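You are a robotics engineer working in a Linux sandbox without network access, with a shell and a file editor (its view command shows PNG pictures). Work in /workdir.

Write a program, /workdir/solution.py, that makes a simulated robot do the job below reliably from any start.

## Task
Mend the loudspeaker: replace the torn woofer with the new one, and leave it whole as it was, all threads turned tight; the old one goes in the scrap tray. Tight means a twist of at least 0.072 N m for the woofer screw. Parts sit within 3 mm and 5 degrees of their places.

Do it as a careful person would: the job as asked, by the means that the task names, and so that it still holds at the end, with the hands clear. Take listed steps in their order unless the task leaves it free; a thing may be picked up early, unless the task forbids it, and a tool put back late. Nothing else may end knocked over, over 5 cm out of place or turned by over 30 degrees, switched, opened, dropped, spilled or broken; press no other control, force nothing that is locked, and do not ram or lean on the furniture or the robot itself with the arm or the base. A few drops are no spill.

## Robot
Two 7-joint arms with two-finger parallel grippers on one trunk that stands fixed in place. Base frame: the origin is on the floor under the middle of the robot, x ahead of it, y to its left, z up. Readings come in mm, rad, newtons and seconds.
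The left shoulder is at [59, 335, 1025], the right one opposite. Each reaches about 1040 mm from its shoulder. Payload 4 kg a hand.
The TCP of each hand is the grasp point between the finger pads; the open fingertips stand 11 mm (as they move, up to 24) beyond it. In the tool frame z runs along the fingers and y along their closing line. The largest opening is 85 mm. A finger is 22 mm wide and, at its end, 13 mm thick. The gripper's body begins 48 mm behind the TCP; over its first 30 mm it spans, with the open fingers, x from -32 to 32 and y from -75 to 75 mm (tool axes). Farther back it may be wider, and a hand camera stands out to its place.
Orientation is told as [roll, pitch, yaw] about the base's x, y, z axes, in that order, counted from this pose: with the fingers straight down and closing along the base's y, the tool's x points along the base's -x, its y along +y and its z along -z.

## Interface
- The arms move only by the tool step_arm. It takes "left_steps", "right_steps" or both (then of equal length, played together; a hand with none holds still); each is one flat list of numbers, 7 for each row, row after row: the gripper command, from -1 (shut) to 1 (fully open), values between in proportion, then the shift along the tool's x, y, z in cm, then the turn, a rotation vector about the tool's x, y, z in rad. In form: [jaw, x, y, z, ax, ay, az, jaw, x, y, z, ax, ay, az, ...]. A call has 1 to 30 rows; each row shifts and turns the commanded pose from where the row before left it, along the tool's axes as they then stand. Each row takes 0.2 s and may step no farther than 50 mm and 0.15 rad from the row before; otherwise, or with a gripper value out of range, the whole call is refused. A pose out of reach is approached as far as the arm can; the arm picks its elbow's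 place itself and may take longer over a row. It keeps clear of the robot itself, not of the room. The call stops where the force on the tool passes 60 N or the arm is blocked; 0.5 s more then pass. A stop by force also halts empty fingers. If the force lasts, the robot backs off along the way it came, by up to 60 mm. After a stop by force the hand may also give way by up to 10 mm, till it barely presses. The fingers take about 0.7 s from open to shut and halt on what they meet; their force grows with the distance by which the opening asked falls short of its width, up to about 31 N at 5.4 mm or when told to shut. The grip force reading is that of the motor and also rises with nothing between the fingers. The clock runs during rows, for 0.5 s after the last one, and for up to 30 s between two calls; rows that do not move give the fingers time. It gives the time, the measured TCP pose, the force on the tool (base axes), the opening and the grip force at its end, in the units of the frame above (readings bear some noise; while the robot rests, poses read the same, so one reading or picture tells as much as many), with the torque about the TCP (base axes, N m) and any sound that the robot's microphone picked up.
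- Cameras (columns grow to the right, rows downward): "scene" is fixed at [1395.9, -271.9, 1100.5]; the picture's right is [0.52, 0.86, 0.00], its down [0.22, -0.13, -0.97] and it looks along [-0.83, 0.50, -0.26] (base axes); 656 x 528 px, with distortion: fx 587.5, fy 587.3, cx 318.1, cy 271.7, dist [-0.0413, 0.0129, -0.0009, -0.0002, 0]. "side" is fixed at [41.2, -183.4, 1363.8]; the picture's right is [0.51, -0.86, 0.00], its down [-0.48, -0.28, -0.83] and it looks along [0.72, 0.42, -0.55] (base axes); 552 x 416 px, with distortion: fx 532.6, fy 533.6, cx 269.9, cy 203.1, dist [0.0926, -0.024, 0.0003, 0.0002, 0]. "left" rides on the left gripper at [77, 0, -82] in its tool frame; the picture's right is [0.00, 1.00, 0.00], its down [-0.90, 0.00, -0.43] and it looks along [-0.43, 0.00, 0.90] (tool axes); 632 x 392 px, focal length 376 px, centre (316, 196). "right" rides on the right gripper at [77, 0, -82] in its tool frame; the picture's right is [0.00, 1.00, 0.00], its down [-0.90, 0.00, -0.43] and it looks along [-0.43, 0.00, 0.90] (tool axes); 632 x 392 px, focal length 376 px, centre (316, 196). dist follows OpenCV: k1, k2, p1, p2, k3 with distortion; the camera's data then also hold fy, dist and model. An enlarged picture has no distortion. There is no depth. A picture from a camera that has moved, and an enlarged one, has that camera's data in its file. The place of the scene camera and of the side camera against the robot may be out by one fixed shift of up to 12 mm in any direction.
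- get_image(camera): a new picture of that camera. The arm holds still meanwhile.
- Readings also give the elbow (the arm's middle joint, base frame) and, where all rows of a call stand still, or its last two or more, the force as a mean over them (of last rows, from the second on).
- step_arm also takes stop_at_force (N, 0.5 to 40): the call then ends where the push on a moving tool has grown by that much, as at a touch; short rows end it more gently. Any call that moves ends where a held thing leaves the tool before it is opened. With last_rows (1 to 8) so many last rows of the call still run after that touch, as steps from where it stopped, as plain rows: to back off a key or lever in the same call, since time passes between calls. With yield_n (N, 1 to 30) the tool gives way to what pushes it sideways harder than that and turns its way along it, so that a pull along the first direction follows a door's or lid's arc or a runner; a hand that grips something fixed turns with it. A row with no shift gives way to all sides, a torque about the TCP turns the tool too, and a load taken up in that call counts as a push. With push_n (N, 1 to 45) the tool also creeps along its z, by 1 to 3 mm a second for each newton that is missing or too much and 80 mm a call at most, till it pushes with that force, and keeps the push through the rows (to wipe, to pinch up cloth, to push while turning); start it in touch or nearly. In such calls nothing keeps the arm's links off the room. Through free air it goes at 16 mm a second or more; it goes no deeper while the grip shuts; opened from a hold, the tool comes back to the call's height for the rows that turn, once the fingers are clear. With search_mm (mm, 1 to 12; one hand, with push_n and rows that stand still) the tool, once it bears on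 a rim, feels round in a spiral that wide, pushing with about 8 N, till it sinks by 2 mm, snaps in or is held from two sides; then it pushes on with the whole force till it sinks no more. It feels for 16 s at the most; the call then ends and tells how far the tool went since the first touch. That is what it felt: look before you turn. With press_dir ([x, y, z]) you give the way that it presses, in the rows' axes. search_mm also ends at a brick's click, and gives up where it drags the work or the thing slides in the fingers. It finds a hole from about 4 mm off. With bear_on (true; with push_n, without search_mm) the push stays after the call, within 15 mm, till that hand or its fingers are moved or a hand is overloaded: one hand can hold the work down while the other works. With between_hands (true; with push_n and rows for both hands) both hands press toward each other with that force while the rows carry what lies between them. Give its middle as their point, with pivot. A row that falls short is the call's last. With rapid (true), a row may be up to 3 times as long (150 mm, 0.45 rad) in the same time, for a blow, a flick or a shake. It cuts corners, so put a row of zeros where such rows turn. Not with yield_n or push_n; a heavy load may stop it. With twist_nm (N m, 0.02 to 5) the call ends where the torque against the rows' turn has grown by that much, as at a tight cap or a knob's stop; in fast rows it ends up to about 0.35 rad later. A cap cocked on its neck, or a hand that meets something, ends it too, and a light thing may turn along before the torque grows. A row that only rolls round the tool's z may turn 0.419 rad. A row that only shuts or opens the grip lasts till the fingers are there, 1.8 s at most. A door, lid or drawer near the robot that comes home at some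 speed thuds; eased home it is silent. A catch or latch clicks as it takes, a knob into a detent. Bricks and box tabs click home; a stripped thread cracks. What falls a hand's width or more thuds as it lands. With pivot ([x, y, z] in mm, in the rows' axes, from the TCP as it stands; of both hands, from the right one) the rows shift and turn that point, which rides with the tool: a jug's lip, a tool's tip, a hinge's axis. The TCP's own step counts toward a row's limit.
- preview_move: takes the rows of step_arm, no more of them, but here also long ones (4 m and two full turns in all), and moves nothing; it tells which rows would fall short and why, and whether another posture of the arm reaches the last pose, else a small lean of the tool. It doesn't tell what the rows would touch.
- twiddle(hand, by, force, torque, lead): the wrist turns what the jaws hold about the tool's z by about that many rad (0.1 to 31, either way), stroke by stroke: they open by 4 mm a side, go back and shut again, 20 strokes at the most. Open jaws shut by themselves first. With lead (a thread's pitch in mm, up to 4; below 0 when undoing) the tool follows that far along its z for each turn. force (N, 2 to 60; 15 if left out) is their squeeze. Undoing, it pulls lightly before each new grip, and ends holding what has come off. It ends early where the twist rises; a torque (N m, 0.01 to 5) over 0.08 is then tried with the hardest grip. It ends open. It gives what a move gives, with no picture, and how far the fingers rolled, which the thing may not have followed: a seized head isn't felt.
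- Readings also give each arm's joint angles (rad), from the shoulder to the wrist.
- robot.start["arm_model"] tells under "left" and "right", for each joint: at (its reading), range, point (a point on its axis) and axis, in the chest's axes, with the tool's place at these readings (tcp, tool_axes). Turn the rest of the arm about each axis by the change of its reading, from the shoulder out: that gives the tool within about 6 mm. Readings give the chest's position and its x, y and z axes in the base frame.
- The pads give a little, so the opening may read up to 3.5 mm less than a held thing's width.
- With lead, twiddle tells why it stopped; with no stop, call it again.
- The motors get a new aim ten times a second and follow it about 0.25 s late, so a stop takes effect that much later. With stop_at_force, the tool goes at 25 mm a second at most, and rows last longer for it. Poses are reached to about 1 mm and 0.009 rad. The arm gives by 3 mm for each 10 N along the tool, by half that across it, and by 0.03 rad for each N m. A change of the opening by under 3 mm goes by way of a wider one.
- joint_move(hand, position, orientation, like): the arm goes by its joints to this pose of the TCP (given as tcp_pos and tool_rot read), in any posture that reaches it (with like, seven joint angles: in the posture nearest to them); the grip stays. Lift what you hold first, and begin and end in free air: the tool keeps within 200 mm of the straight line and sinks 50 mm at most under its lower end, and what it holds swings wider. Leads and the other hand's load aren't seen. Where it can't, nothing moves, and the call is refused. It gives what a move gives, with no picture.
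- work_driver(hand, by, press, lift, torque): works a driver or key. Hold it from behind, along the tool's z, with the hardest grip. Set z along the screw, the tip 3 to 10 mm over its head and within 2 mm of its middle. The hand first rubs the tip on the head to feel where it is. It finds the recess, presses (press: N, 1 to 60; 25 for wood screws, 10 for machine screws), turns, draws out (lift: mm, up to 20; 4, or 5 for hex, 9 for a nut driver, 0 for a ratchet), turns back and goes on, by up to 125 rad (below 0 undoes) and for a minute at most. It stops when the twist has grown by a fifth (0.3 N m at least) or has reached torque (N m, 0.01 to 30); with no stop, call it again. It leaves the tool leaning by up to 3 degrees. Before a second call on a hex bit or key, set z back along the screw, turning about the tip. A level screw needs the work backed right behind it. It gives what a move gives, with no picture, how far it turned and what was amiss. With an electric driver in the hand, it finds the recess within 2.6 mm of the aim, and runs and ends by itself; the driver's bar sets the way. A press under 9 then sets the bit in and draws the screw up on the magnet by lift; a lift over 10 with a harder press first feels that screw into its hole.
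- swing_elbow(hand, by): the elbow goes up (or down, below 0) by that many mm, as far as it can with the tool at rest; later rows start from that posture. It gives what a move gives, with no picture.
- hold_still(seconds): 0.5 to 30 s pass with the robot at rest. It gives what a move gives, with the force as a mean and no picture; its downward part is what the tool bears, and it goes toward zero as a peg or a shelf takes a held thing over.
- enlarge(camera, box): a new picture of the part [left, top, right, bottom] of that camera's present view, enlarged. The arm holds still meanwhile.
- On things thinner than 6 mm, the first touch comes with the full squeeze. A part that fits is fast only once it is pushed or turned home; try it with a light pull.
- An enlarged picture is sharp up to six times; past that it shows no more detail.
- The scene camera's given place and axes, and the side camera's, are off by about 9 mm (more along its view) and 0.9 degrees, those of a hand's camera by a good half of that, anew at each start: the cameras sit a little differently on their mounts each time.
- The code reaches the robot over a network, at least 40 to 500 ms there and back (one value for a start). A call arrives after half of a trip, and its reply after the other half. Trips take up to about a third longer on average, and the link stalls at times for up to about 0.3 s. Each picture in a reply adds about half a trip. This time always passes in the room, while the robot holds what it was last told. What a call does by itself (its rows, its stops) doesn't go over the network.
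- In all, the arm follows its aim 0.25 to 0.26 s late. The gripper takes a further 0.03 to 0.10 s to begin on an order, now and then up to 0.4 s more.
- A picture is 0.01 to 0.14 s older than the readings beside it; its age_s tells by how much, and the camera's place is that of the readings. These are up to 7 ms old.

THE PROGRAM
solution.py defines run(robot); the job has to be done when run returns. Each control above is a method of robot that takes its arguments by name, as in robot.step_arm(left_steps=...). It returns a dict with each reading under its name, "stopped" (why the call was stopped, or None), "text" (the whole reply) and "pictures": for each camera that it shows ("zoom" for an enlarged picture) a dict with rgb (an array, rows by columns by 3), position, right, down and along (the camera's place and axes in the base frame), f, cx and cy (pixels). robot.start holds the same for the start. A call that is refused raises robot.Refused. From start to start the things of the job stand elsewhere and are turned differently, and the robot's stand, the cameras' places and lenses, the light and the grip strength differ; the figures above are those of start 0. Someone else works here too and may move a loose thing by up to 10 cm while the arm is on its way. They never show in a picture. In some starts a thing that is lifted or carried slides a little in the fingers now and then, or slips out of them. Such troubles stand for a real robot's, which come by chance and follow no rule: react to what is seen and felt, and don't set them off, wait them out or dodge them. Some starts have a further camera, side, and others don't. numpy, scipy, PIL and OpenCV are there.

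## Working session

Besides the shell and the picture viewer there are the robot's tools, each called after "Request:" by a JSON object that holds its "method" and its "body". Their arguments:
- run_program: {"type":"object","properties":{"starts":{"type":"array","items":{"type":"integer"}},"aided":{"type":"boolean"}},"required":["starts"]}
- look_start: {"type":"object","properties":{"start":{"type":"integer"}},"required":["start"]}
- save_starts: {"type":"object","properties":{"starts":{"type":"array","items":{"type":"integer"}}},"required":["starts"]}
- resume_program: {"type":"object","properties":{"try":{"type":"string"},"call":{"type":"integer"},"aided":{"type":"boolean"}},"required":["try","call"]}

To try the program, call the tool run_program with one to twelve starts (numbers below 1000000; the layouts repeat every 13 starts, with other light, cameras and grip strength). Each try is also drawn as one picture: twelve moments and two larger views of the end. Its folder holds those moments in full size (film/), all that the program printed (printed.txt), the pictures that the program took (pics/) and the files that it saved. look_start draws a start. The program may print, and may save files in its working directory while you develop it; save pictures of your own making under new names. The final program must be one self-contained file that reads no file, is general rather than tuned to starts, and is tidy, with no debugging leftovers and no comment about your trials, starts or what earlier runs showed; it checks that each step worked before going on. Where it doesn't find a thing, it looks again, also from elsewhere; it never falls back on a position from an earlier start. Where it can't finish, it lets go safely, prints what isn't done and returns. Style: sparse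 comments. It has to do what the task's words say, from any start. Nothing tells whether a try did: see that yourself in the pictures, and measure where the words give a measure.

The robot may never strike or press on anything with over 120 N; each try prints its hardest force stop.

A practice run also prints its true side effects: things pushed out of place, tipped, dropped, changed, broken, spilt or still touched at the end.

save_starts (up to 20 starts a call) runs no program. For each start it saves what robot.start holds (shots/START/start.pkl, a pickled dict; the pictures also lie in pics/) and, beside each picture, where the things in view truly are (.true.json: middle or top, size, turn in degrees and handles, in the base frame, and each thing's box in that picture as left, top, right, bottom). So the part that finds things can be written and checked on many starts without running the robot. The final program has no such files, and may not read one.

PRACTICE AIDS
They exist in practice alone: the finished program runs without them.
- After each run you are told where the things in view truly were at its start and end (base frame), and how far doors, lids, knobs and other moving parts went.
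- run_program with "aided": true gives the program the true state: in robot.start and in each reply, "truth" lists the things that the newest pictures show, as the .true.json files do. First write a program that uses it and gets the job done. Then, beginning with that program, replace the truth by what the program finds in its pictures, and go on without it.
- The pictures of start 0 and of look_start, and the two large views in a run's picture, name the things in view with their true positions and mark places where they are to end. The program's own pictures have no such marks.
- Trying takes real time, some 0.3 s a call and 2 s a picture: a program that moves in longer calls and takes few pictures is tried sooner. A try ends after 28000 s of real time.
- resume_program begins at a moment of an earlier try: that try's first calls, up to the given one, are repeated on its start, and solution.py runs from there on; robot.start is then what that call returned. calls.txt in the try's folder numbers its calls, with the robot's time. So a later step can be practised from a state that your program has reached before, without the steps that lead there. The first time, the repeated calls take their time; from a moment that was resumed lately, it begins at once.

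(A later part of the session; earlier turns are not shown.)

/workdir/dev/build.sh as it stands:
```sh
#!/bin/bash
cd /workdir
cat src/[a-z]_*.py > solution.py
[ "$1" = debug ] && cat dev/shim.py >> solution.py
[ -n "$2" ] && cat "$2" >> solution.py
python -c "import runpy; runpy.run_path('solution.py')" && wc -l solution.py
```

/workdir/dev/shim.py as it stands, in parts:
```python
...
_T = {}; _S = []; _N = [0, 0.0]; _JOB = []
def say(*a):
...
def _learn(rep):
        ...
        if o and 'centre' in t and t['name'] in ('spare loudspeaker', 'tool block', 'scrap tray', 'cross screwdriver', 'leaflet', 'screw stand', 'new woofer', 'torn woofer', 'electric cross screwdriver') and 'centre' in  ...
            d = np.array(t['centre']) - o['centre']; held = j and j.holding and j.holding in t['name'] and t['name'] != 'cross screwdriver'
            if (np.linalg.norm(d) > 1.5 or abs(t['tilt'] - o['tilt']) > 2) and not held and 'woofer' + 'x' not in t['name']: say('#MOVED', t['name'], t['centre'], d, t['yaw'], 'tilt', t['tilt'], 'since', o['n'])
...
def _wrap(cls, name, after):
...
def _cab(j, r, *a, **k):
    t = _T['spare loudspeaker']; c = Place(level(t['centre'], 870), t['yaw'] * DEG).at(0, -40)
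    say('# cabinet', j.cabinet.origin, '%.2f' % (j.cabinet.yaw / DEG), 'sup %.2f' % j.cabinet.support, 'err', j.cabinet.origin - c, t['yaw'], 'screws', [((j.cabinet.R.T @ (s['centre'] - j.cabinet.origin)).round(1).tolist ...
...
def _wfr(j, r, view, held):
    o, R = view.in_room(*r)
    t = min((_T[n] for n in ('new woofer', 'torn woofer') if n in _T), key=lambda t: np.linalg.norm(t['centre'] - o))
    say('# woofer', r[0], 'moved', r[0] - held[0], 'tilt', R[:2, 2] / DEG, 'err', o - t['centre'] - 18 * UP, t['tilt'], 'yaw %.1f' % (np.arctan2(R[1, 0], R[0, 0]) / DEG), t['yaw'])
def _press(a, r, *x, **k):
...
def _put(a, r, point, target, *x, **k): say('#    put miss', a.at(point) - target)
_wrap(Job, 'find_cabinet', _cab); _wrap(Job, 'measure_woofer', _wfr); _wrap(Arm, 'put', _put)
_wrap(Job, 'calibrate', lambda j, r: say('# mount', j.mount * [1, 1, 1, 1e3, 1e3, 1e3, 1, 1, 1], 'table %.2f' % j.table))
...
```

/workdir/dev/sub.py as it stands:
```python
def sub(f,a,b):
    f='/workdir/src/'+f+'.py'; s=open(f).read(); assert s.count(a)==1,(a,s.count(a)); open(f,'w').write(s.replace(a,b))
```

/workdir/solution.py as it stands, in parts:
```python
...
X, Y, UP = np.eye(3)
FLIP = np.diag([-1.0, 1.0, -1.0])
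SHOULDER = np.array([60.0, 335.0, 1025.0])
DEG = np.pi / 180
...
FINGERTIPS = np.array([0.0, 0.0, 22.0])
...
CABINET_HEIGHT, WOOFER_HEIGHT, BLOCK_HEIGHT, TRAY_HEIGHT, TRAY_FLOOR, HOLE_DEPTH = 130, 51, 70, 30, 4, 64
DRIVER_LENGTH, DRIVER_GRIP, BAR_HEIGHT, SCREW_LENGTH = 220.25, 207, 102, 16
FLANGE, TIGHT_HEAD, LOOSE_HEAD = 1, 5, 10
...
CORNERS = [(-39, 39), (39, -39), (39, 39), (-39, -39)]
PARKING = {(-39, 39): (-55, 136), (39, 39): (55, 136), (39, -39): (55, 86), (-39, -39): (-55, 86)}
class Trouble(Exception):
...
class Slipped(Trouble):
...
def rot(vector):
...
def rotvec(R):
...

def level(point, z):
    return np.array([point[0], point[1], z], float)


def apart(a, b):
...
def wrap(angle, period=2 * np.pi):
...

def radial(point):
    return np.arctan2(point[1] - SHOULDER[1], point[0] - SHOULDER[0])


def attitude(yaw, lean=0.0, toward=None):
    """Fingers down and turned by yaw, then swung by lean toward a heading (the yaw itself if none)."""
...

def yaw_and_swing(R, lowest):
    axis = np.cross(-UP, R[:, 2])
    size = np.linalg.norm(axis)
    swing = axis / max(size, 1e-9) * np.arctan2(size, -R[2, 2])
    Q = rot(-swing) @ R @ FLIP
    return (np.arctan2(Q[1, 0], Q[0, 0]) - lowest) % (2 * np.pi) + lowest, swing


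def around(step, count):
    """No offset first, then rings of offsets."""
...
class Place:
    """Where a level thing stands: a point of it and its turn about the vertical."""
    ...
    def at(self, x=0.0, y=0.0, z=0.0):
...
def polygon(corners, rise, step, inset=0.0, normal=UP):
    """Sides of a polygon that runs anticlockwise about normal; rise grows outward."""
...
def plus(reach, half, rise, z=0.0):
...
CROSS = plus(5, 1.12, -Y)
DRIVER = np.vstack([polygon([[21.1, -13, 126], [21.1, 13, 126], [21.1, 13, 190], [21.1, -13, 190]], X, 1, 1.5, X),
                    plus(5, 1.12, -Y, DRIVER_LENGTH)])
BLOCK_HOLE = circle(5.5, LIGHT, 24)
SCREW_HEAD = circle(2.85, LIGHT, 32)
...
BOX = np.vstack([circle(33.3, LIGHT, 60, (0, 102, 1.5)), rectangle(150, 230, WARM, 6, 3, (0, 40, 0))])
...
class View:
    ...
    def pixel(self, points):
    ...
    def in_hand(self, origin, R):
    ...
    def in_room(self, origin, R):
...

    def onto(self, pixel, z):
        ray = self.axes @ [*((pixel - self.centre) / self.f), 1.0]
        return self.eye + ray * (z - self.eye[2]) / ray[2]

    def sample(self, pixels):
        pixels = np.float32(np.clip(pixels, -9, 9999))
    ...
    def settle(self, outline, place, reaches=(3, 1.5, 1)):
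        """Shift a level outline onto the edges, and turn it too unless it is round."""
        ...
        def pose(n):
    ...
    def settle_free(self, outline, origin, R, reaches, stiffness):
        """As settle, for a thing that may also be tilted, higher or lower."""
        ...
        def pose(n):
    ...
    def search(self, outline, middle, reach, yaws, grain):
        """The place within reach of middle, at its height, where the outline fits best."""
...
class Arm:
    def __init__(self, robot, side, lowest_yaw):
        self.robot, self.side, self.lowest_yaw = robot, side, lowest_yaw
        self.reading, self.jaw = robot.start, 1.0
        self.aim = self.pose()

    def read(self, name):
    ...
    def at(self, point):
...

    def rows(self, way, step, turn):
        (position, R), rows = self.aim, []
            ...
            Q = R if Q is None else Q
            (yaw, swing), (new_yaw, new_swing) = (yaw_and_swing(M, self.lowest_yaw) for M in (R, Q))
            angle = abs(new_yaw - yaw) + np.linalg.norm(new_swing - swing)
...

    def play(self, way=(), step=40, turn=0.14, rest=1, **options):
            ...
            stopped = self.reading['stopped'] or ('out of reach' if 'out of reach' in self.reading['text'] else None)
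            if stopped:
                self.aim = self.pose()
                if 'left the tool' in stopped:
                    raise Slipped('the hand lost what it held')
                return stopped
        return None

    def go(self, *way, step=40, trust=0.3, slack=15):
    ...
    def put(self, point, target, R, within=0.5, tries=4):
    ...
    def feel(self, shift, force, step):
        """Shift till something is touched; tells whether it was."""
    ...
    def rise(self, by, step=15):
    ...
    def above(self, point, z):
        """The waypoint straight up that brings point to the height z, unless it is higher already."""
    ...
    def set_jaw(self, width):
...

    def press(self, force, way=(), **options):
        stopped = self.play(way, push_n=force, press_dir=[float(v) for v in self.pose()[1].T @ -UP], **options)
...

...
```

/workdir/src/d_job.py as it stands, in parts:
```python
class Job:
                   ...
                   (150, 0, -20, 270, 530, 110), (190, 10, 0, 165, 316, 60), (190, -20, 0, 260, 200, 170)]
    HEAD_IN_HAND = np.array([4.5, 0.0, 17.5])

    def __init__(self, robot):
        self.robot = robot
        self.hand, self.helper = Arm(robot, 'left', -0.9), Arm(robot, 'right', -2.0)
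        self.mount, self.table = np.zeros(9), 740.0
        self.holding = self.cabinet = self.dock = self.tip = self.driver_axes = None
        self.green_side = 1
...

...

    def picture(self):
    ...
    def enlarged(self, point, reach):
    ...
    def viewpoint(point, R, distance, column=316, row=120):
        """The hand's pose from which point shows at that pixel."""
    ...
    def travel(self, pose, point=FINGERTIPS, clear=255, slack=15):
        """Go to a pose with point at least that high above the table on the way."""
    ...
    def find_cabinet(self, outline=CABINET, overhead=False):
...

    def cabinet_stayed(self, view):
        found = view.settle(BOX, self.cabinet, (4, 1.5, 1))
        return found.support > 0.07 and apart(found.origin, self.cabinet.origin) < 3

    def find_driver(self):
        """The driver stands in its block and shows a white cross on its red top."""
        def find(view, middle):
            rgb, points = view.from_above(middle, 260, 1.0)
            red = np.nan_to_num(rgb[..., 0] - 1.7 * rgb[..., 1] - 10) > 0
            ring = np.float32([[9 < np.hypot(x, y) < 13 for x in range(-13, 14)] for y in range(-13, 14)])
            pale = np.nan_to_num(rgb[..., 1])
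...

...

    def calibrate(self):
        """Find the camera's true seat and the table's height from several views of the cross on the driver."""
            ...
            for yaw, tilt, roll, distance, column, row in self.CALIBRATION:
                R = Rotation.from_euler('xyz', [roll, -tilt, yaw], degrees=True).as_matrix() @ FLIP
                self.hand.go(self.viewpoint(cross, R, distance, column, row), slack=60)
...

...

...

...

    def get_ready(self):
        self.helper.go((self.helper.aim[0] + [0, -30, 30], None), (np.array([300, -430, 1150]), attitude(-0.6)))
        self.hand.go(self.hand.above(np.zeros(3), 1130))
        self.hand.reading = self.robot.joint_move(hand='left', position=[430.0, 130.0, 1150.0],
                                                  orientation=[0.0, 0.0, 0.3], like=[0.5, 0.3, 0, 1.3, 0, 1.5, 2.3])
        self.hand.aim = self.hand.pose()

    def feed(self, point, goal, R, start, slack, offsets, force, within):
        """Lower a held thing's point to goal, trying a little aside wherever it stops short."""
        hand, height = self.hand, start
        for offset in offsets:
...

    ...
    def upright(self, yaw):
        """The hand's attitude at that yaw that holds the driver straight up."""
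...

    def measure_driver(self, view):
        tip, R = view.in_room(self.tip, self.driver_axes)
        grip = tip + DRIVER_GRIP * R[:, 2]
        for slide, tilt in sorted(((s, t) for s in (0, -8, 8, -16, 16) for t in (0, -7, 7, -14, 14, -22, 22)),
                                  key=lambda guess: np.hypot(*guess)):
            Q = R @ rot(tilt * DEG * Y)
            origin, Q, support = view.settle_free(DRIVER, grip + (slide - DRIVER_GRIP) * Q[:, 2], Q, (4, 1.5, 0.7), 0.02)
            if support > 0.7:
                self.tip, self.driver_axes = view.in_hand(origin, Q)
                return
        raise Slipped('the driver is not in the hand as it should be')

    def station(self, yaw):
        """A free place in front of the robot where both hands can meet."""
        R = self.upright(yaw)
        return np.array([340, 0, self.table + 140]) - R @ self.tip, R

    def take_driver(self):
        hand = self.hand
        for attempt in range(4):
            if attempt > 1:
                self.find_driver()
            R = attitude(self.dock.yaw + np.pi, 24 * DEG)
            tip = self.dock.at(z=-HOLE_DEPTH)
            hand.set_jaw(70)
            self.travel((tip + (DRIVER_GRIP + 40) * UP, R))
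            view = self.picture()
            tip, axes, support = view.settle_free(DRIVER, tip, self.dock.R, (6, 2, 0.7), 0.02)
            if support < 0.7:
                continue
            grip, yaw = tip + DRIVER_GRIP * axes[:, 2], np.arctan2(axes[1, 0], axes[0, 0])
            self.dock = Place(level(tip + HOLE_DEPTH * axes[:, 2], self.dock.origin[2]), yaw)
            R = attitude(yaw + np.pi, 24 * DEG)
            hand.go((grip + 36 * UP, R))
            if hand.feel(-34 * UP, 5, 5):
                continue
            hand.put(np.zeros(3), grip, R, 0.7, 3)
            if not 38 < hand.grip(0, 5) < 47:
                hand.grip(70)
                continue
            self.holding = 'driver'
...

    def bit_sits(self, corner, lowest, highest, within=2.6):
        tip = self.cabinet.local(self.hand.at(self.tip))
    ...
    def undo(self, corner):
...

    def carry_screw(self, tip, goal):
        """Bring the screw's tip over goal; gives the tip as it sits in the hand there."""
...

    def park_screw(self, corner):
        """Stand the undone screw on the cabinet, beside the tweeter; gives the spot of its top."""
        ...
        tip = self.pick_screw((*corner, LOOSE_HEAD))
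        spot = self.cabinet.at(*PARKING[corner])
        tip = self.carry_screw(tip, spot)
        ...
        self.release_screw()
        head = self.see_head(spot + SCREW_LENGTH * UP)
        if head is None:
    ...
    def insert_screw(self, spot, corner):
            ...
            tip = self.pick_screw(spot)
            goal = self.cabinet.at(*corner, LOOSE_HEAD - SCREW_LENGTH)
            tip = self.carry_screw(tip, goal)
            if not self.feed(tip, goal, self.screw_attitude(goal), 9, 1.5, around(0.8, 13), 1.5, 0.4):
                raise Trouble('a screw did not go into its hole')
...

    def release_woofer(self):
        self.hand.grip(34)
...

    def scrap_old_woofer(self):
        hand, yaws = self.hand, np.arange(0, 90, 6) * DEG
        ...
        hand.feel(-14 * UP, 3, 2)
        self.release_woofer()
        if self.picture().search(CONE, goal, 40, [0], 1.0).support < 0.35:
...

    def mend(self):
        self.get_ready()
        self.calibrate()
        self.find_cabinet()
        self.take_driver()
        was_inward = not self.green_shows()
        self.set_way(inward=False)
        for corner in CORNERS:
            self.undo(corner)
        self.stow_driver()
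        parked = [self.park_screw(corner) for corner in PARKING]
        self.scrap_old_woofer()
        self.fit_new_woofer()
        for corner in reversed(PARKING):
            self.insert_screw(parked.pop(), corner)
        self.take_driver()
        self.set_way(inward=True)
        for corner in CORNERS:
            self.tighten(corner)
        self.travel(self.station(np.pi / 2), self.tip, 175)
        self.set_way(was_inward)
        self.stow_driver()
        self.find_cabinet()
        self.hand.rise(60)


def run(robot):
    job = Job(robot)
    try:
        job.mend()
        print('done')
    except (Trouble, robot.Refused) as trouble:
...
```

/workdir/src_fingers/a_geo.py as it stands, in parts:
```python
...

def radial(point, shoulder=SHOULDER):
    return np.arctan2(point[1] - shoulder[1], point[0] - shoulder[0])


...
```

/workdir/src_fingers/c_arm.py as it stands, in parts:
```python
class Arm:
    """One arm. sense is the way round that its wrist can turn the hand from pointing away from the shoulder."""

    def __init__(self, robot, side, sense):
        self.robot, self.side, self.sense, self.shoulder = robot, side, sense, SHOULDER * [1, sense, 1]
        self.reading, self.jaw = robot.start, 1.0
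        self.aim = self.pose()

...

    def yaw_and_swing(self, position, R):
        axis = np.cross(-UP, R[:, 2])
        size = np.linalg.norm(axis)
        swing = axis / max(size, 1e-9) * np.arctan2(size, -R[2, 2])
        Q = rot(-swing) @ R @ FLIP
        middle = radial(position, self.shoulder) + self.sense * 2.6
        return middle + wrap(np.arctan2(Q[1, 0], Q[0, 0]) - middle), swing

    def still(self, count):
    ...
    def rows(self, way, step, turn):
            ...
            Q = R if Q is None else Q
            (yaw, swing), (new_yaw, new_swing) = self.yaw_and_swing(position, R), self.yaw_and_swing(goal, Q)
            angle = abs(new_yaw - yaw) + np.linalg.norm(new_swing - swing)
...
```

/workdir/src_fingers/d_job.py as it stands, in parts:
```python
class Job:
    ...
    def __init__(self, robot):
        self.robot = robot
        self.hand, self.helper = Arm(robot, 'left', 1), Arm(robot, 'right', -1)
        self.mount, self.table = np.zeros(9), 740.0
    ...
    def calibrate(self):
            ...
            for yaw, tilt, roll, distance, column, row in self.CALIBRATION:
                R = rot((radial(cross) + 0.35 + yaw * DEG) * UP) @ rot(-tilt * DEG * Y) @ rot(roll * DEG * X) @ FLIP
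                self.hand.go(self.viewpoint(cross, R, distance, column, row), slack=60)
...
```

```bash
cd /workdir && cat > /tmp/e.py <<'E'
exec(open('/workdir/dev/sub.py').read())
# geometry
sub('a_geo','''def radial(point):
    return np.arctan2(point[1] - SHOULDER[1], point[0] - SHOULDER[0])
''','''def radial(point, shoulder=SHOULDER):
    return np.arctan2(point[1] - shoulder[1], point[0] - shoulder[0])
''')
sub('a_geo','''def yaw_and_swing(R, lowest):
    axis = np.cross(-UP, R[:, 2])
    size = np.linalg.norm(axis)
    swing = axis / max(size, 1e-9) * np.arctan2(size, -R[2, 2])
    Q = rot(-swing) @ R @ FLIP
    return (np.arctan2(Q[1, 0], Q[0, 0]) - lowest) % (2 * np.pi) + lowest, swing


''','')
sub('a_geo','220.25, 207, 102','220.25, 192, 102')
sub('a_geo','''def level(''','''def bearing(vector):
    return np.arctan2(vector[1], vector[0])


def level(''')
sub('a_geo','''    return np.arctan2(point[1] - shoulder[1], point[0] - shoulder[0])''','''    return bearing(point - shoulder)''')
sub('b_vis','''DRIVER = np.vstack([polygon([[21.1, -13, 126], [21.1, 13, 126], [21.1, 13, 190], [21.1, -13, 190]], X, 1, 1.5, X),
                    plus(5, 1.12, -Y, DRIVER_LENGTH)])
''','''PANEL = polygon([[21.1, -13, 126], [21.1, 13, 126], [21.1, 13, 190], [21.1, -13, 190]], X, 1, 1.5, X)
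DRIVER = np.vstack([PANEL, plus(5, 1.12, -Y, DRIVER_LENGTH)])
''')
sub('b_vis','''    def onto(self, pixel, z):
        ray = self.axes @ [*((pixel - self.centre) / self.f), 1.0]
        return self.eye + ray * (z - self.eye[2]) / ray[2]

''','')
# arm
sub('c_arm','''    def __init__(self, robot, side, lowest_yaw):
        self.robot, self.side, self.lowest_yaw = robot, side, lowest_yaw
        self.reading, self.jaw = robot.start, 1.0
''','''    """One arm. sense is the way round that its wrist can turn the hand from pointing away from the shoulder."""

    def __init__(self, robot, side, sense):
        self.robot, self.side, self.sense, self.shoulder = robot, side, sense, SHOULDER * [1, sense, 1]
        self.reading, self.jaw, self.holding = robot.start, 1.0, None
''')
sub('c_arm','''    def rows(self, way, step, turn):''','''    def yaw_and_swing(self, position, R):
        axis = np.cross(-UP, R[:, 2])
        size = np.linalg.norm(axis)
        swing = axis / max(size, 1e-9) * np.arctan2(size, -R[2, 2])
        middle = radial(position, self.shoulder) + self.sense * 2.6
        return middle + wrap(bearing(rot(-swing) @ R @ FLIP @ X) - middle), swing

    def rows(self, way, step, turn):''')
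sub('c_arm','''(yaw_and_swing(M, self.lowest_yaw) for M in (R, Q))''','''self.yaw_and_swing(position, R), self.yaw_and_swing(goal, Q)''')
sub('c_arm','''            if stopped:
                self.aim = self.pose()
                if 'left the tool' in stopped:
                    raise Slipped('the hand lost what it held')
                return stopped
''','''            if self.holding and (self.read('width') < 3 or 'left the tool' in (stopped or '')):
                lost, self.holding, self.aim = self.holding, None, self.pose()
                raise Slipped(f'the {lost} slipped out of the hand')
            if stopped:
                self.aim = self.pose()
                return stopped
''')
sub('c_arm','''    def press(self''','''    def release(self, width, rise, step=15):
        self.holding = None
        self.grip(width)
        self.rise(rise, step)

    def press(self''')
s=open('/workdir/src/d_job.py').read()
s=s.replace('self.holding = self.cabinet','self.cabinet').replace('self.holding','self.hand.holding')
open('/workdir/src/d_job.py','w').write(s)
sub('d_job',"Arm(robot, 'left', -0.9), Arm(robot, 'right', -2.0)","Arm(robot, 'left', 1), Arm(robot, 'right', -1)")
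sub('d_job','''    HEAD_IN_HAND = np.array([4.5, 0.0, 17.5])
''','''    HEAD_IN_HAND = np.array([4.5, 0.0, 17.5])
    HAND_REST = np.array([430.0, 200.0, 1150.0]), attitude(0.3)
    HELPER_REST = np.array([350.0, -430.0, 1150.0]), attitude(-1.0)
''')
sub('d_job','''R = Rotation.from_euler('xyz', [roll, -tilt, yaw], degrees=True).as_matrix() @ FLIP''','''R = rot((radial(cross) + 0.35 + yaw * DEG) * UP) @ rot(-tilt * DEG * Y) @ rot(roll * DEG * X) @ FLIP''')
s=open('/workdir/src/d_job.py').read()
def between(a,b,new):
    global s
    i=s.index(a); j=s.index(b,i); s=s[:i]+new+s[j:]
between('    def get_ready','    def feed','''    def get_ready(self):
        """Both arms go to rest with their elbows up, the right one first."""
        for arm, (position, R) in (self.helper, self.HELPER_REST), (self.hand, self.HAND_REST):
            arm.go(arm.above(np.zeros(3), 1130))
            like = [-arm.sense * radial(position, arm.shoulder), 0.3, 0, 1.3, 0, 1.5, 2.4]
            arm.reading = self.robot.joint_move(hand=arm.side, position=position.tolist(), like=like,
                                                orientation=rotvec(R @ FLIP).tolist())
            arm.aim = arm.pose()

''')
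between('    def cabinet_stayed','    def find_driver','''    def cabinet_stayed(self, view):
        """Follow the cabinet's small shifts in a view that shows only a part of it."""
        old, new = self.cabinet, view.settle(BOX, self.cabinet, (4, 1.5, 1))
        if new.support < 0.07 or apart(new.origin, old.origin) > 3:
            return False
        share = min(0.5, new.support)
        self.cabinet = Place(old.origin + share * (new.origin - old.origin), old.yaw + share * (new.yaw - old.yaw))
        return True

''')
between('    def measure_driver','    def bit_sits','''    def measure_driver(self, view):
        tip, R = view.in_room(self.tip, self.driver_axes)
        grip = tip + DRIVER_GRIP * R[:, 2]
        guesses = [(slide, tilt) for slide in (0, -8, 8, -16, 16, -24, -32) for tilt in (0, -7, 7, -14, 14, -22, 22)]
        for slide, tilt in sorted(guesses, key=lambda guess: np.hypot(*guess)):
            Q = R @ rot(tilt * DEG * Y)
            tip, Q, support = view.settle_free(PANEL, grip + (slide - DRIVER_GRIP) * Q[:, 2], Q, (4, 1.5, 0.7), 0.02)
            if support > 0.85:
                self.tip, self.driver_axes = view.in_hand(tip, Q)
                return
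        raise Trouble('the driver is not in the hand as it should be')

    def beside_dock(self, yaw):
        """The pose with the driver's tip beside its block, clear of the other screwdriver."""
        R = self.upright(yaw)
        return self.dock.at(30, -90, 30) - R @ self.tip, R

    def take_driver(self):
        """Grip the driver and raise it, its shaft still in the block."""
        hand = self.hand
        for attempt in range(4):
            if attempt > 1:
                self.find_driver()
            R = attitude(self.dock.yaw + np.pi, 24 * DEG)
            tip = self.dock.at(z=-HOLE_DEPTH)
            hand.set_jaw(70)
            self.travel((tip + (DRIVER_LENGTH + 27) * UP, R))
            tip, axes, support = self.picture().settle_free(DRIVER, tip, self.dock.R, (6, 2, 0.7), 0.02)
            if support < 0.7:
                continue
            grip = tip + DRIVER_GRIP * axes[:, 2]
            self.dock = Place(level(tip + HOLE_DEPTH * axes[:, 2], self.dock.origin[2]), bearing(axes[:, 0]))
            R = attitude(self.dock.yaw + np.pi, 24 * DEG)
            hand.go((grip + 51 * UP, R))
            if hand.feel(-49 * UP, 5, 5):
                continue
            hand.put(np.zeros(3), grip, R, 0.7, 3)
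            if not 38 < hand.grip(0, 5) < 47:
                hand.grip(70)
                continue
            hand.holding = 'driver'
            position, R = hand.pose()
            self.tip, self.driver_axes = R.T @ (tip - position), R.T @ axes
            hand.rise(HOLE_DEPTH - 25, 12)
            return
        raise Trouble('the driver could not be taken')

    def turn_in_dock(self, yaw):
        self.measure_driver(self.picture())
        now = wrap(bearing(self.hand.aim[1] @ -self.driver_axes[:, 0]) - np.pi / 2) + np.pi / 2
        turns = [self.upright(angle) for angle in np.linspace(now, yaw, 2 + int(abs(yaw - now) / 0.12))]
        self.hand.go(*[(self.dock.at(z=-25) - R @ self.tip, R) for R in turns])

    def draw_driver(self):
        hand = self.hand
        hand.go(hand.above(self.tip, self.dock.origin[2] + 30), step=12)
        hand.go((self.dock.at(30, -90, 30) - hand.aim[1] @ self.tip, None), step=25)

    def dock_driver(self):
        """Bring the driver's shaft into its hole."""
        hand = self.hand
        for attempt in range(3):
            R = self.upright(self.dock.yaw + np.pi)
            position, R = self.viewpoint(self.dock.origin, R, 305 + 30 * attempt, 150, 50)
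            position[2] = max(position[2], self.dock.origin[2] + 40 - (R @ self.tip)[2])
            self.travel((position, R), self.tip, CABINET_HEIGHT + 35)
            self.measure_driver(self.picture())
            hole = self.enlarged(self.dock.origin, 40).search(BLOCK_HOLE, self.dock.origin, 10 + 20 * attempt, [0], 0.5)
            if hole.support < 0.6:
                continue
            self.dock = Place(hole.origin, self.dock.yaw)
            R = self.upright(self.dock.yaw + np.pi)
            hand.go((hole.at(z=35) - R @ self.tip, R))
            self.measure_driver(self.picture())
            if self.feed(self.tip, hole.at(z=-25), self.upright(self.dock.yaw + np.pi), 28, 2, around(1.2, 9), 3, 0.6):
                return
        raise Trouble('the driver could not be put back')

    def leave_driver(self):
        hand = self.hand
        self.turn_in_dock(self.dock.yaw + np.pi)
        hand.feel((28 - HOLE_DEPTH) * UP, 4, 4)
        hand.feel(-8 * UP, 3, 1.5)
        hand.release(68, 70)

    def green_shows(self):
        view = self.picture()
        self.measure_driver(view)
        tip, R = view.in_room(self.tip, self.driver_axes)
        for side in (1, -1):
            spots = np.array([[[0, side * y, BAR_HEIGHT + z] for y in range(24, 33)] for z in range(-6, 7, 2)])
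            red, green, blue = np.nan_to_num(view.sample(view.pixel(tip + spots @ R.T))).transpose(2, 0, 1)
            if np.mean(green > 1.3 * np.maximum(red, blue) + 5) > 0.2:
                self.green_side = side
                return True
        return False

    def set_way(self, inward):
        """The driver turns screws in while the green end of its bar is pushed in; the right hand pushes the bar."""
        hand, helper, R = self.hand, self.helper, attitude(-90 * DEG, 80 * DEG, 90 * DEG)
        for attempt in range(4):
            if self.green_shows() != inward:
                return
            side = self.green_side * (1 if inward or attempt % 2 else -1)
            self.turn_in_dock(0 if side > 0 else np.pi)
            self.measure_driver(self.picture())
            bar = hand.at(self.tip + (BAR_HEIGHT - 5) * self.driver_axes[:, 2])
            outside = bar - 130 * Y - R @ FINGERTIPS
            helper.set_jaw(0)
            helper.go((outside + 90 * UP, R), (outside, R))
            helper.put(FINGERTIPS, bar - 42 * Y, R, 1.0, 2)
            helper.feel((17 + attempt) * Y, 5, 1.5)
            helper.go((outside, R), (outside + 90 * UP, R), self.HELPER_REST)
        raise Trouble("the driver's bar could not be set")

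    def seat_bit(self, corner, lowest, highest):
        """Set the bit into the screw whose head stands between those heights."""
        hand = self.hand
        for attempt in range(3):
            if np.linalg.norm(self.tip) > DRIVER_GRIP + 15:
                self.dock_driver()
                self.leave_driver()
                self.take_driver()
                self.draw_driver()
            if attempt:
                self.measure_driver(self.find_cabinet())
            head = self.cabinet.at(*corner, highest)
            yaw = radial(head) + 0.6
            R = self.upright(yaw)
            self.travel((head + 14 * UP - R @ self.tip, R), self.tip, CABINET_HEIGHT + 35)
            for offset in around(1.0, 3):
                view = self.picture()
                self.measure_driver(view)
                if not self.cabinet_stayed(view):
                    break
                hand.put(self.tip, self.cabinet.at(*corner, highest + 4) + offset, self.upright(yaw), 0.8, 3)
                hand.press(3, rest=7)
                if self.bit_sits(corner, lowest, highest):
                    return
                hand.go(hand.above(self.tip, head[2] + 14), step=10)
        raise Trouble('the bit did not go into a screw')

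''')
between('    def carry_screw','    def park_screw','''    def carry_screw(self, tip, spot):
        """Bring the screw's tip over that spot of the cabinet; gives the spot's place."""
        hand = self.hand
        for _ in range(3):
            goal = self.cabinet.at(*spot)
            R = self.screw_attitude(goal)
            self.travel((level(goal, self.cabinet.origin[2] + 10) - R @ tip, R), tip, CABINET_HEIGHT + 22)
            if self.see_head(hand.at(tip) + SCREW_LENGTH * UP) is None:
                raise Trouble('the screw is not in the hand as it should be')
            found = self.picture().settle(BOX, self.cabinet, (4, 1.5, 1))
            if found.support > 0.07 and apart(found.origin, self.cabinet.origin) < 3:
                return goal
            self.find_cabinet()
        raise Trouble('the loudspeaker cannot be made out')

    def release_screw(self):
        self.hand.release(24, 14, 7)

''')
between('        spot = self.cabinet.at(*PARKING[corner])','        head = self.see_head(spot +','''        spot = self.carry_screw(tip, PARKING[corner])
        hand.put(tip, spot + 3 * UP, self.screw_attitude(spot), 1.5, 2)
        if not hand.feel(-7 * UP, 1.5, 0.7):
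            raise Trouble('a screw could not be set down')
        self.release_screw()
''')
between('            goal = self.cabinet.at(*corner, LOOSE_HEAD - SCREW_LENGTH)','            if not self.feed(tip','''            goal = self.carry_screw(tip, (*corner, LOOSE_HEAD - SCREW_LENGTH))
''')
between('    def release_woofer','    def scrap_old','')
s=s.replace('self.release_woofer()','hand.release(34, 45)').replace("            self.hand.holding = 'woofer'","            hand.holding = 'woofer'").replace("                self.hand.holding = 'screw'","                hand.holding = 'screw'")
between('    def mend','def run','''    def mend(self):
        self.get_ready()
        self.calibrate()
        self.find_cabinet()
        self.take_driver()
        was_inward = not self.green_shows()
        self.set_way(inward=False)
        self.draw_driver()
        for corner in CORNERS:
            self.undo(corner)
        self.dock_driver()
        self.leave_driver()
        parked = [self.park_screw(corner) for corner in PARKING]
        self.scrap_old_woofer()
        self.fit_new_woofer()
        for corner in reversed(PARKING):
            self.insert_screw(parked.pop(), corner)
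        self.find_cabinet()
        self.take_driver()
        self.set_way(inward=True)
        self.draw_driver()
        for corner in CORNERS:
            self.tighten(corner)
        self.dock_driver()
        self.set_way(was_inward)
        self.leave_driver()
        self.find_cabinet()
        self.hand.rise(60)


''')
between('    def beside_dock','    def take_driver','')
open('/workdir/src/d_job.py','w').write(s)
s=open('/workdir/dev/shim.py').read()
s=s.replace("held = j and j.holding and j.holding in t['name']","held = j and j.hand.holding and j.hand.holding in t['name']")
s=s.replace("_wrap(Job, 'find_cabinet', _cab);","_wrap(Job, 'measure_driver', _drv); _wrap(Arm, 'press', _press); _wrap(Job, 'find_cabinet', _cab);")
s=s.replace("    t = _T['spare loudspeaker'];","    t = _T.get('spare loudspeaker')\n    if not t: return say('# cabinet', j.cabinet.origin, '%.2f' % (j.cabinet.yaw / DEG), 'sup %.2f' % j.cabinet.support)\n    t = _T['spare loudspeaker'];")
s=s.replace("    o, R = view.in_room(*r)\n","    o, R = view.in_room(*r)\n    if not _T: return say('# woofer', r[0], 'moved', r[0] - held[0], 'tilt', R[:2, 2] / DEG)\n")
open('/workdir/dev/shim.py','w').write(s)
E
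python /tmp/e.py && cat > dev/x3.py <<'E'


def _mend(self):
    self.get_ready(); self.calibrate(); self.find_cabinet()
    self.take_driver(); self.set_way(False); self.draw_driver()
    for c in CORNERS: self.undo(c)
    self.dock_driver(); self.leave_driver()
    self.find_cabinet(); self.take_driver(); self.set_way(True); self.draw_driver()
    for c in CORNERS: self.tighten(c)
    self.dock_driver(); self.set_way(False); self.leave_driver(); self.find_cabinet()
Job.mend = _mend
E
dev/build.sh debug dev/x3.py; python -m pyflakes solution.py 2>/dev/null | head
```

```text
1069 solution.py
```

Request:
{"method": "run_program", "body": {"starts": [0,2,5,10,11,12], "aided": true}}

```text
start 0: the program ran to its end; ended at 356 s after 194 calls; force stops 0; side effects: none; picture: runs/033_start0/film.png
truly, at the start (base frame, mm): spare loudspeaker middle [666.0, 184.0, 806.0], turned 2.0 degrees; new woofer middle [462.0, 99.0, 773.0], turned -99.0 degrees; woofer screw middle [630.0, 104.0, 867.0], turned 2.0 degrees; woofer screw middle [627.0, 182.0, 867.0], turned 2.0 degrees; woofer screw middle [708.0, 106.0, 867.0], turned 2.0 degrees; woofer screw middle [705.0, 184.0, 867.0], turned 2.0 degrees; torn woofer middle [667.0, 144.0, 853.0], turned 2.0 degrees; scrap tray top [885.0, 125.0, 744.0], turned 0.0 degrees; electric cross screwdriver middle [426.0, 289.0, 899.0], turned -8.0 degrees; cross screwdriver middle [509.0, 276.0, 841.0], turned -8.0 degrees; way bar (green end pushed in: it drives in; red: o middle [427.0, 293.0, 848.0], slid to -5.0 (shut -5.0, open 5.0); electric cross screwdriver shaft middle [426.0, 288.0, 795.0], turned to -0.0 degrees (shut 0.0, open 360.0); tool block middle [468.0, 282.0, 775.0], turned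 -8.0 degrees
truly, at the end (base frame, mm): spare loudspeaker middle [665.0, 184.0, 806.0], turned 1.0 degrees; new woofer middle [462.0, 99.0, 773.0], turned -99.0 degrees; woofer screw middle [628.0, 104.0, 867.0], turned 133.0 degrees; woofer screw middle [626.0, 182.0, 867.0], turned 128.0 degrees; woofer screw middle [706.0, 105.0, 867.0], turned 117.0 degrees; woofer screw middle [704.0, 183.0, 867.0], turned -53.0 degrees; torn woofer middle [666.0, 144.0, 853.0], turned 1.0 degrees; scrap tray top [885.0, 125.0, 744.0], turned 0.0 degrees; cross screwdriver middle [509.0, 276.0, 841.0], turned -8.0 degrees; electric cross screwdriver middle [427.0, 290.0, 899.0], turned -8.0 degrees; way bar (green end pushed in: it drives in; red: o middle [428.0, 294.0, 848.0], slid to -5.0 (shut -5.0, open 5.0); tool block middle [468.0, 282.0, 775.0], turned -8.0 degrees; electric cross screwdriver shaft middle [427.0, 288.0, 795.0], turned to 7500.5 degrees (shut 0.0, open 360.0); screw stand middle [831.0, 318.0, 746.0], turned 5.0 degrees; scrap tray middle [885.0, 125.0, 755.0], turned 0.0 degrees; leaflet middle [777.0, 476.0, 873.0], turned 5.0 degrees
truly, parts that move: way bar (green end pushed in: it drives in; red: o slides from -5 (shut) to 5 (open) mm: -5 at the start, -5 to 5 on the way, -5 at the end; electric cross screwdriver shaft turns from 0 (shut) to 360 (open) degrees: -0 at the start, -0 to 16592.4 on the way, 7500.5 at the end
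done

start 2: the program ran to its end; ended at 361 s after 180 calls; force stops 0; side effects: none; picture: runs/033_start2/film.png
truly, at the start (base frame, mm): spare loudspeaker middle [627.0, 62.0, 806.0], turned 3.0 degrees; new woofer middle [450.0, 13.0, 773.0], turned 150.0 degrees; woofer screw middle [593.0, -19.0, 867.0], turned 3.0 degrees; woofer screw middle [589.0, 58.0, 867.0], turned 3.0 degrees; woofer screw middle [671.0, -15.0, 867.0], turned 3.0 degrees; woofer screw middle [666.0, 63.0, 867.0], turned 3.0 degrees; torn woofer middle [630.0, 22.0, 853.0], turned 3.0 degrees; scrap tray top [835.0, 25.0, 744.0], turned 0.0 degrees; electric cross screwdriver middle [353.0, 166.0, 899.0], turned 34.0 degrees; cross screwdriver middle [423.0, 211.0, 841.0], turned 34.0 degrees; way bar (green end pushed in: it drives in; red: o middle [350.0, 169.0, 848.0], slid to -5.0 (shut -5.0, open 5.0); electric cross screwdriver shaft middle [353.0, 165.0, 795.0], turned to -0.0 degrees (shut 0.0, open 360.0); tool block middle [388.0, 188.0, 775.0], turned 34.0 degrees
truly, at the end (base frame, mm): spare loudspeaker middle [627.0, 61.0, 806.0], turned 3.0 degrees; new woofer middle [450.0, 13.0, 773.0], turned 150.0 degrees; woofer screw middle [592.0, -20.0, 867.0], turned 148.0 degrees; woofer screw middle [588.0, 58.0, 867.0], turned 173.0 degrees; woofer screw middle [670.0, -16.0, 867.0], turned 165.0 degrees; woofer screw middle [666.0, 62.0, 867.0], turned -145.0 degrees; torn woofer middle [629.0, 21.0, 853.0], turned 3.0 degrees; scrap tray top [835.0, 25.0, 744.0], turned 0.0 degrees; cross screwdriver middle [422.0, 212.0, 841.0], turned 34.0 degrees; electric cross screwdriver middle [354.0, 167.0, 899.0], turned 34.0 degrees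; way bar (green end pushed in: it drives in; red: o middle [351.0, 170.0, 848.0], slid to -5.0 (shut -5.0, open 5.0); tool block middle [388.0, 189.0, 775.0], turned 34.0 degrees; electric cross screwdriver shaft middle [353.0, 166.0, 795.0], turned to 6987.9 degrees (shut 0.0, open 360.0); scrap tray middle [835.0, 25.0, 755.0], turned 0.0 degrees; screw stand middle [867.0, 182.0, 746.0], turned 4.0 degrees; leaflet middle [868.0, 351.0, 873.0], turned -7.0 degrees
truly, parts that move: way bar (green end pushed in: it drives in; red: o slides from -5 (shut) to 5 (open) mm: -5 at the start, -5 to 5 on the way, -5 at the end; electric cross screwdriver shaft turns from 0 (shut) to 360 (open) degrees: -0 at the start, -0 to 16233.4 on the way, 6987.9 at the end
done

start 5: the program ran to its end; ended at 352 s after 175 calls; force stops 0; side effects: none; picture: runs/033_start5/film.png
truly, at the start (base frame, mm): spare loudspeaker middle [567.0, -24.0, 806.0], turned -2.0 degrees; new woofer middle [325.0, -67.0, 773.0], turned -56.0 degrees; woofer screw middle [526.0, -102.0, 867.0], turned -2.0 degrees; woofer screw middle [528.0, -24.0, 867.0], turned -2.0 degrees; woofer screw middle [604.0, -105.0, 867.0], turned -2.0 degrees; woofer screw middle [606.0, -27.0, 867.0], turned -2.0 degrees; torn woofer middle [566.0, -64.0, 853.0], turned -2.0 degrees; scrap tray top [785.0, -75.0, 744.0], turned 0.0 degrees; electric cross screwdriver middle [302.0, 128.0, 899.0], turned -22.0 degrees; cross screwdriver middle [379.0, 96.0, 841.0], turned -22.0 degrees; way bar (green end pushed in: it drives in; red: o middle [304.0, 133.0, 848.0], slid to -5.0 (shut -5.0, open 5.0); electric cross screwdriver shaft middle [302.0, 128.0, 795.0], turned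 to -0.0 degrees (shut 0.0, open 360.0); tool block middle [341.0, 112.0, 775.0], turned -22.0 degrees; leaflet middle [692.0, 236.0, 873.0], turned -7.0 degrees
truly, at the end (base frame, mm): spare loudspeaker middle [568.0, -25.0, 806.0], turned -2.0 degrees; new woofer middle [325.0, -67.0, 773.0], turned -56.0 degrees; woofer screw middle [526.0, -102.0, 867.0], turned 97.0 degrees; woofer screw middle [529.0, -24.0, 867.0], turned 152.0 degrees; woofer screw middle [604.0, -105.0, 867.0], turned -179.0 degrees; woofer screw middle [607.0, -27.0, 867.0], turned 105.0 degrees; torn woofer middle [566.0, -65.0, 853.0], turned -2.0 degrees; scrap tray top [785.0, -75.0, 744.0], turned 0.0 degrees; cross screwdriver middle [380.0, 97.0, 841.0], turned -22.0 degrees; electric cross screwdriver middle [303.0, 128.0, 899.0], turned -21.0 degrees; way bar (green end pushed in: it drives in; red: o middle [305.0, 133.0, 848.0], slid to -5.0 (shut -5.0, open 5.0); tool block middle [341.0, 112.0, 775.0], turned -22.0 degrees; leaflet middle [692.0, 236.0, 873.0], turned -7.0 degrees; electric cross screwdriver shaft middle [302.0, 128.0, 795.0], turned to 6971.5 degrees (shut 0.0, open 360.0); scrap tray middle [785.0, -75.0, 755.0], turned 0.0 degrees; screw stand middle [776.0, 64.0, 746.0], turned 0.0 degrees
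truly, parts that move: way bar (green end pushed in: it drives in; red: o slides from -5 (shut) to 5 (open) mm: -5 at the start, -5 to 5 on the way, -5 at the end; electric cross screwdriver shaft turns from 0 (shut) to 360 (open) degrees: -0 at the start, -0.3 to 16401 on the way, 6971.5 at the end
done

start 10: the program ran to its end; ended at 381 s after 181 calls; force stops 0; side effects: none; picture: runs/033_start10/film.png
truly, at the start (base frame, mm): spare loudspeaker middle [634.0, 25.0, 806.0], turned 10.0 degrees; new woofer middle [376.0, -28.0, 773.0], turned -70.0 degrees; woofer screw middle [610.0, -60.0, 867.0], turned 10.0 degrees; woofer screw middle [596.0, 17.0, 867.0], turned 10.0 degrees; woofer screw middle [673.0, 31.0, 867.0], turned 10.0 degrees; torn woofer middle [641.0, -15.0, 853.0], turned 10.0 degrees; scrap tray top [835.0, -25.0, 744.0], turned 0.0 degrees; electric cross screwdriver middle [379.0, 178.0, 899.0], turned -16.0 degrees; cross screwdriver middle [459.0, 154.0, 841.0], turned -16.0 degrees; tool block middle [419.0, 166.0, 775.0], turned -16.0 degrees
truly, at the end (base frame, mm): spare loudspeaker middle [634.0, 25.0, 806.0], turned 10.0 degrees; new woofer middle [376.0, -28.0, 773.0], turned -70.0 degrees; woofer screw middle [610.0, -60.0, 867.0], turned -132.0 degrees; woofer screw middle [596.0, 17.0, 867.0], turned -73.0 degrees; woofer screw middle [687.0, -46.0, 867.0], turned 66.0 degrees; woofer screw middle [673.0, 31.0, 867.0], turned -100.0 degrees; torn woofer middle [641.0, -15.0, 853.0], turned 10.0 degrees; scrap tray top [835.0, -25.0, 744.0], turned 0.0 degrees; cross screwdriver middle [459.0, 155.0, 841.0], turned -16.0 degrees; electric cross screwdriver middle [381.0, 178.0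, 899.0], turned -15.0 degrees; tool block middle [419.0, 166.0, 775.0], turned -16.0 degrees; scrap tray middle [835.0, -25.0, 755.0], turned 0.0 degrees; screw stand middle [811.0, 141.0, 746.0], turned 19.0 degrees; leaflet middle [760.0, 357.0, 873.0], turned -4.0 degrees
truly, parts that move: way bar (green end pushed in: it drives in; red: o slides from -5 (shut) to 5 (open) mm: -5 at the start, -5 to 5 on the way, -5 at the end; electric cross screwdriver shaft turns from 0 (shut) to 360 (open) degrees: -0 at the start, -0 to 17138.4 on the way, 7788.6 at the end
done

start 11: the program ran to its end; ended at 341 s after 185 calls; force stops 0; side effects: none; picture: runs/033_start11/film.png
truly, at the start (base frame, mm): spare loudspeaker middle [646.0, 46.0, 806.0], turned 6.0 degrees; new woofer middle [379.0, -31.0, 773.0], turned 40.0 degrees; woofer screw middle [615.0, -36.0, 867.0], turned 6.0 degrees; woofer screw middle [607.0, 41.0, 867.0], turned 6.0 degrees; woofer screw middle [693.0, -28.0, 867.0], turned 6.0 degrees; woofer screw middle [685.0, 49.0, 867.0], turned 6.0 degrees; torn woofer middle [650.0, 6.0, 853.0], turned 6.0 degrees; scrap tray top [835.0, 25.0, 744.0], turned 0.0 degrees; cross screwdriver middle [426.0, 144.0, 841.0], turned 25.0 degrees; electric cross screwdriver middle [350.0, 110.0, 899.0], turned 25.0 degrees; way bar (green end pushed in: it drives in; red: o middle [348.0, 114.0, 848.0], slid to -5.0 (shut -5.0, open 5.0); tool block middle [389.0, 127.0, 775.0], turned 25.0 degrees; electric cross screwdriver shaft middle [351.0, 109.0, 795.0], turned to -0.0 degrees (shut 0.0, open 360.0); leaflet middle [728.0, 390.0, 873.0], turned -17.0 degrees
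truly, at the end (base frame, mm): spare loudspeaker middle [646.0, 46.0, 806.0], turned 6.0 degrees; new woofer middle [379.0, -31.0, 773.0], turned 40.0 degrees; woofer screw middle [615.0, -37.0, 867.0], turned 49.0 degrees; woofer screw middle [607.0, 41.0, 867.0], turned 55.0 degrees; woofer screw middle [693.0, -28.0, 867.0], turned -30.0 degrees; woofer screw middle [685.0, 49.0, 867.0], turned -122.0 degrees; torn woofer middle [650.0, 6.0, 853.0], turned 6.0 degrees; scrap tray top [835.0, 25.0, 744.0], turned 0.0 degrees; cross screwdriver middle [426.0, 147.0, 841.0], turned 24.0 degrees; electric cross screwdriver middle [351.0, 112.0, 899.0], turned 25.0 degrees; way bar (green end pushed in: it drives in; red: o middle [349.0, 116.0, 848.0], slid to -5.0 (shut -5.0, open 5.0); scrap tray middle [835.0, 25.0, 755.0], turned 0.0 degrees; tool block middle [389.0, 128.0, 775.0], turned 24.0 degrees; electric cross screwdriver shaft middle [350.0, 111.0, 795.0], turned to 7235.9 degrees (shut 0.0, open 360.0); screw stand middle [859.0, 157.0, 746.0], turned 2.0 degrees; leaflet middle [728.0, 390.0, 873.0], turned -17.0 degrees
truly, parts that move: way bar (green end pushed in: it drives in; red: o slides from -5 (shut) to 5 (open) mm: -5 at the start, -5 to 5 on the way, -5 at the end; electric cross screwdriver shaft turns from 0 (shut) to 360 (open) degrees: -0 at the start, -0.3 to 16211.9 on the way, 7235.9 at the end
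done

start 12: the program ran to its end; ended at 369 s after 174 calls; force stops 0; side effects: none; picture: runs/033_start12/film.png
truly, at the start (base frame, mm): spare loudspeaker middle [646.0, 226.0, 806.0], turned -5.0 degrees; new woofer middle [409.0, 104.0, 773.0], turned -173.0 degrees; woofer screw middle [600.0, 151.0, 867.0], turned -5.0 degrees; woofer screw middle [607.0, 228.0, 867.0], turned -5.0 degrees; woofer screw middle [677.0, 144.0, 867.0], turned -5.0 degrees; woofer screw middle [684.0, 221.0, 867.0], turned -5.0 degrees; torn woofer middle [642.0, 186.0, 853.0], turned -5.0 degrees; scrap tray top [835.0, 125.0, 744.0], turned 0.0 degrees; electric cross screwdriver middle [353.0, 263.0, 899.0], turned 15.0 degrees; cross screwdriver middle [434.0, 284.0, 841.0], turned 15.0 degrees; way bar (green end pushed in: it drives in; red: o middle [352.0, 268.0, 848.0], slid to -5.0 (shut -5.0, open 5.0); electric cross screwdriver shaft middle [353.0, 263.0, 795.0], turned to -0.0 degrees (shut 0.0, open 360.0); tool block middle [394.0, 273.0, 775.0], turned 15.0 degrees
truly, at the end (base frame, mm): spare loudspeaker middle [645.0, 226.0, 806.0], turned -5.0 degrees; new woofer middle [409.0, 104.0, 773.0], turned -173.0 degrees; woofer screw middle [599.0, 151.0, 867.0], turned -168.0 degrees; woofer screw middle [606.0, 228.0, 867.0], turned 27.0 degrees; woofer screw middle [677.0, 143.0, 867.0], turned -103.0 degrees; woofer screw middle [684.0, 221.0, 867.0], turned -45.0 degrees; torn woofer middle [642.0, 186.0, 853.0], turned -5.0 degrees; scrap tray top [835.0, 125.0, 744.0], turned 0.0 degrees; cross screwdriver middle [434.0, 285.0, 841.0], turned 15.0 degrees; electric cross screwdriver middle [356.0, 261.0, 899.0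], turned 15.0 degrees; way bar (green end pushed in: it drives in; red: o middle [353.0, 267.0, 849.0], slid to -5.0 (shut -5.0, open 5.0); tool block middle [394.0, 274.0, 775.0], turned 15.0 degrees; leaflet middle [770.0, 473.0, 873.0], turned -3.0 degrees; scrap tray middle [835.0, 125.0, 755.0], turned 0.0 degrees; screw stand middle [861.0, 296.0, 746.0], turned 16.0 degrees
truly, parts that move: way bar (green end pushed in: it drives in; red: o slides from -5 (shut) to 5 (open) mm: -5 at the start, -5 to 5 on the way, -5 at the end; electric cross screwdriver shaft turns from 0 (shut) to 360 (open) degrees: -0 at the start, -0.2 to 17788.8 on the way, 8636.5 at the end
done
```

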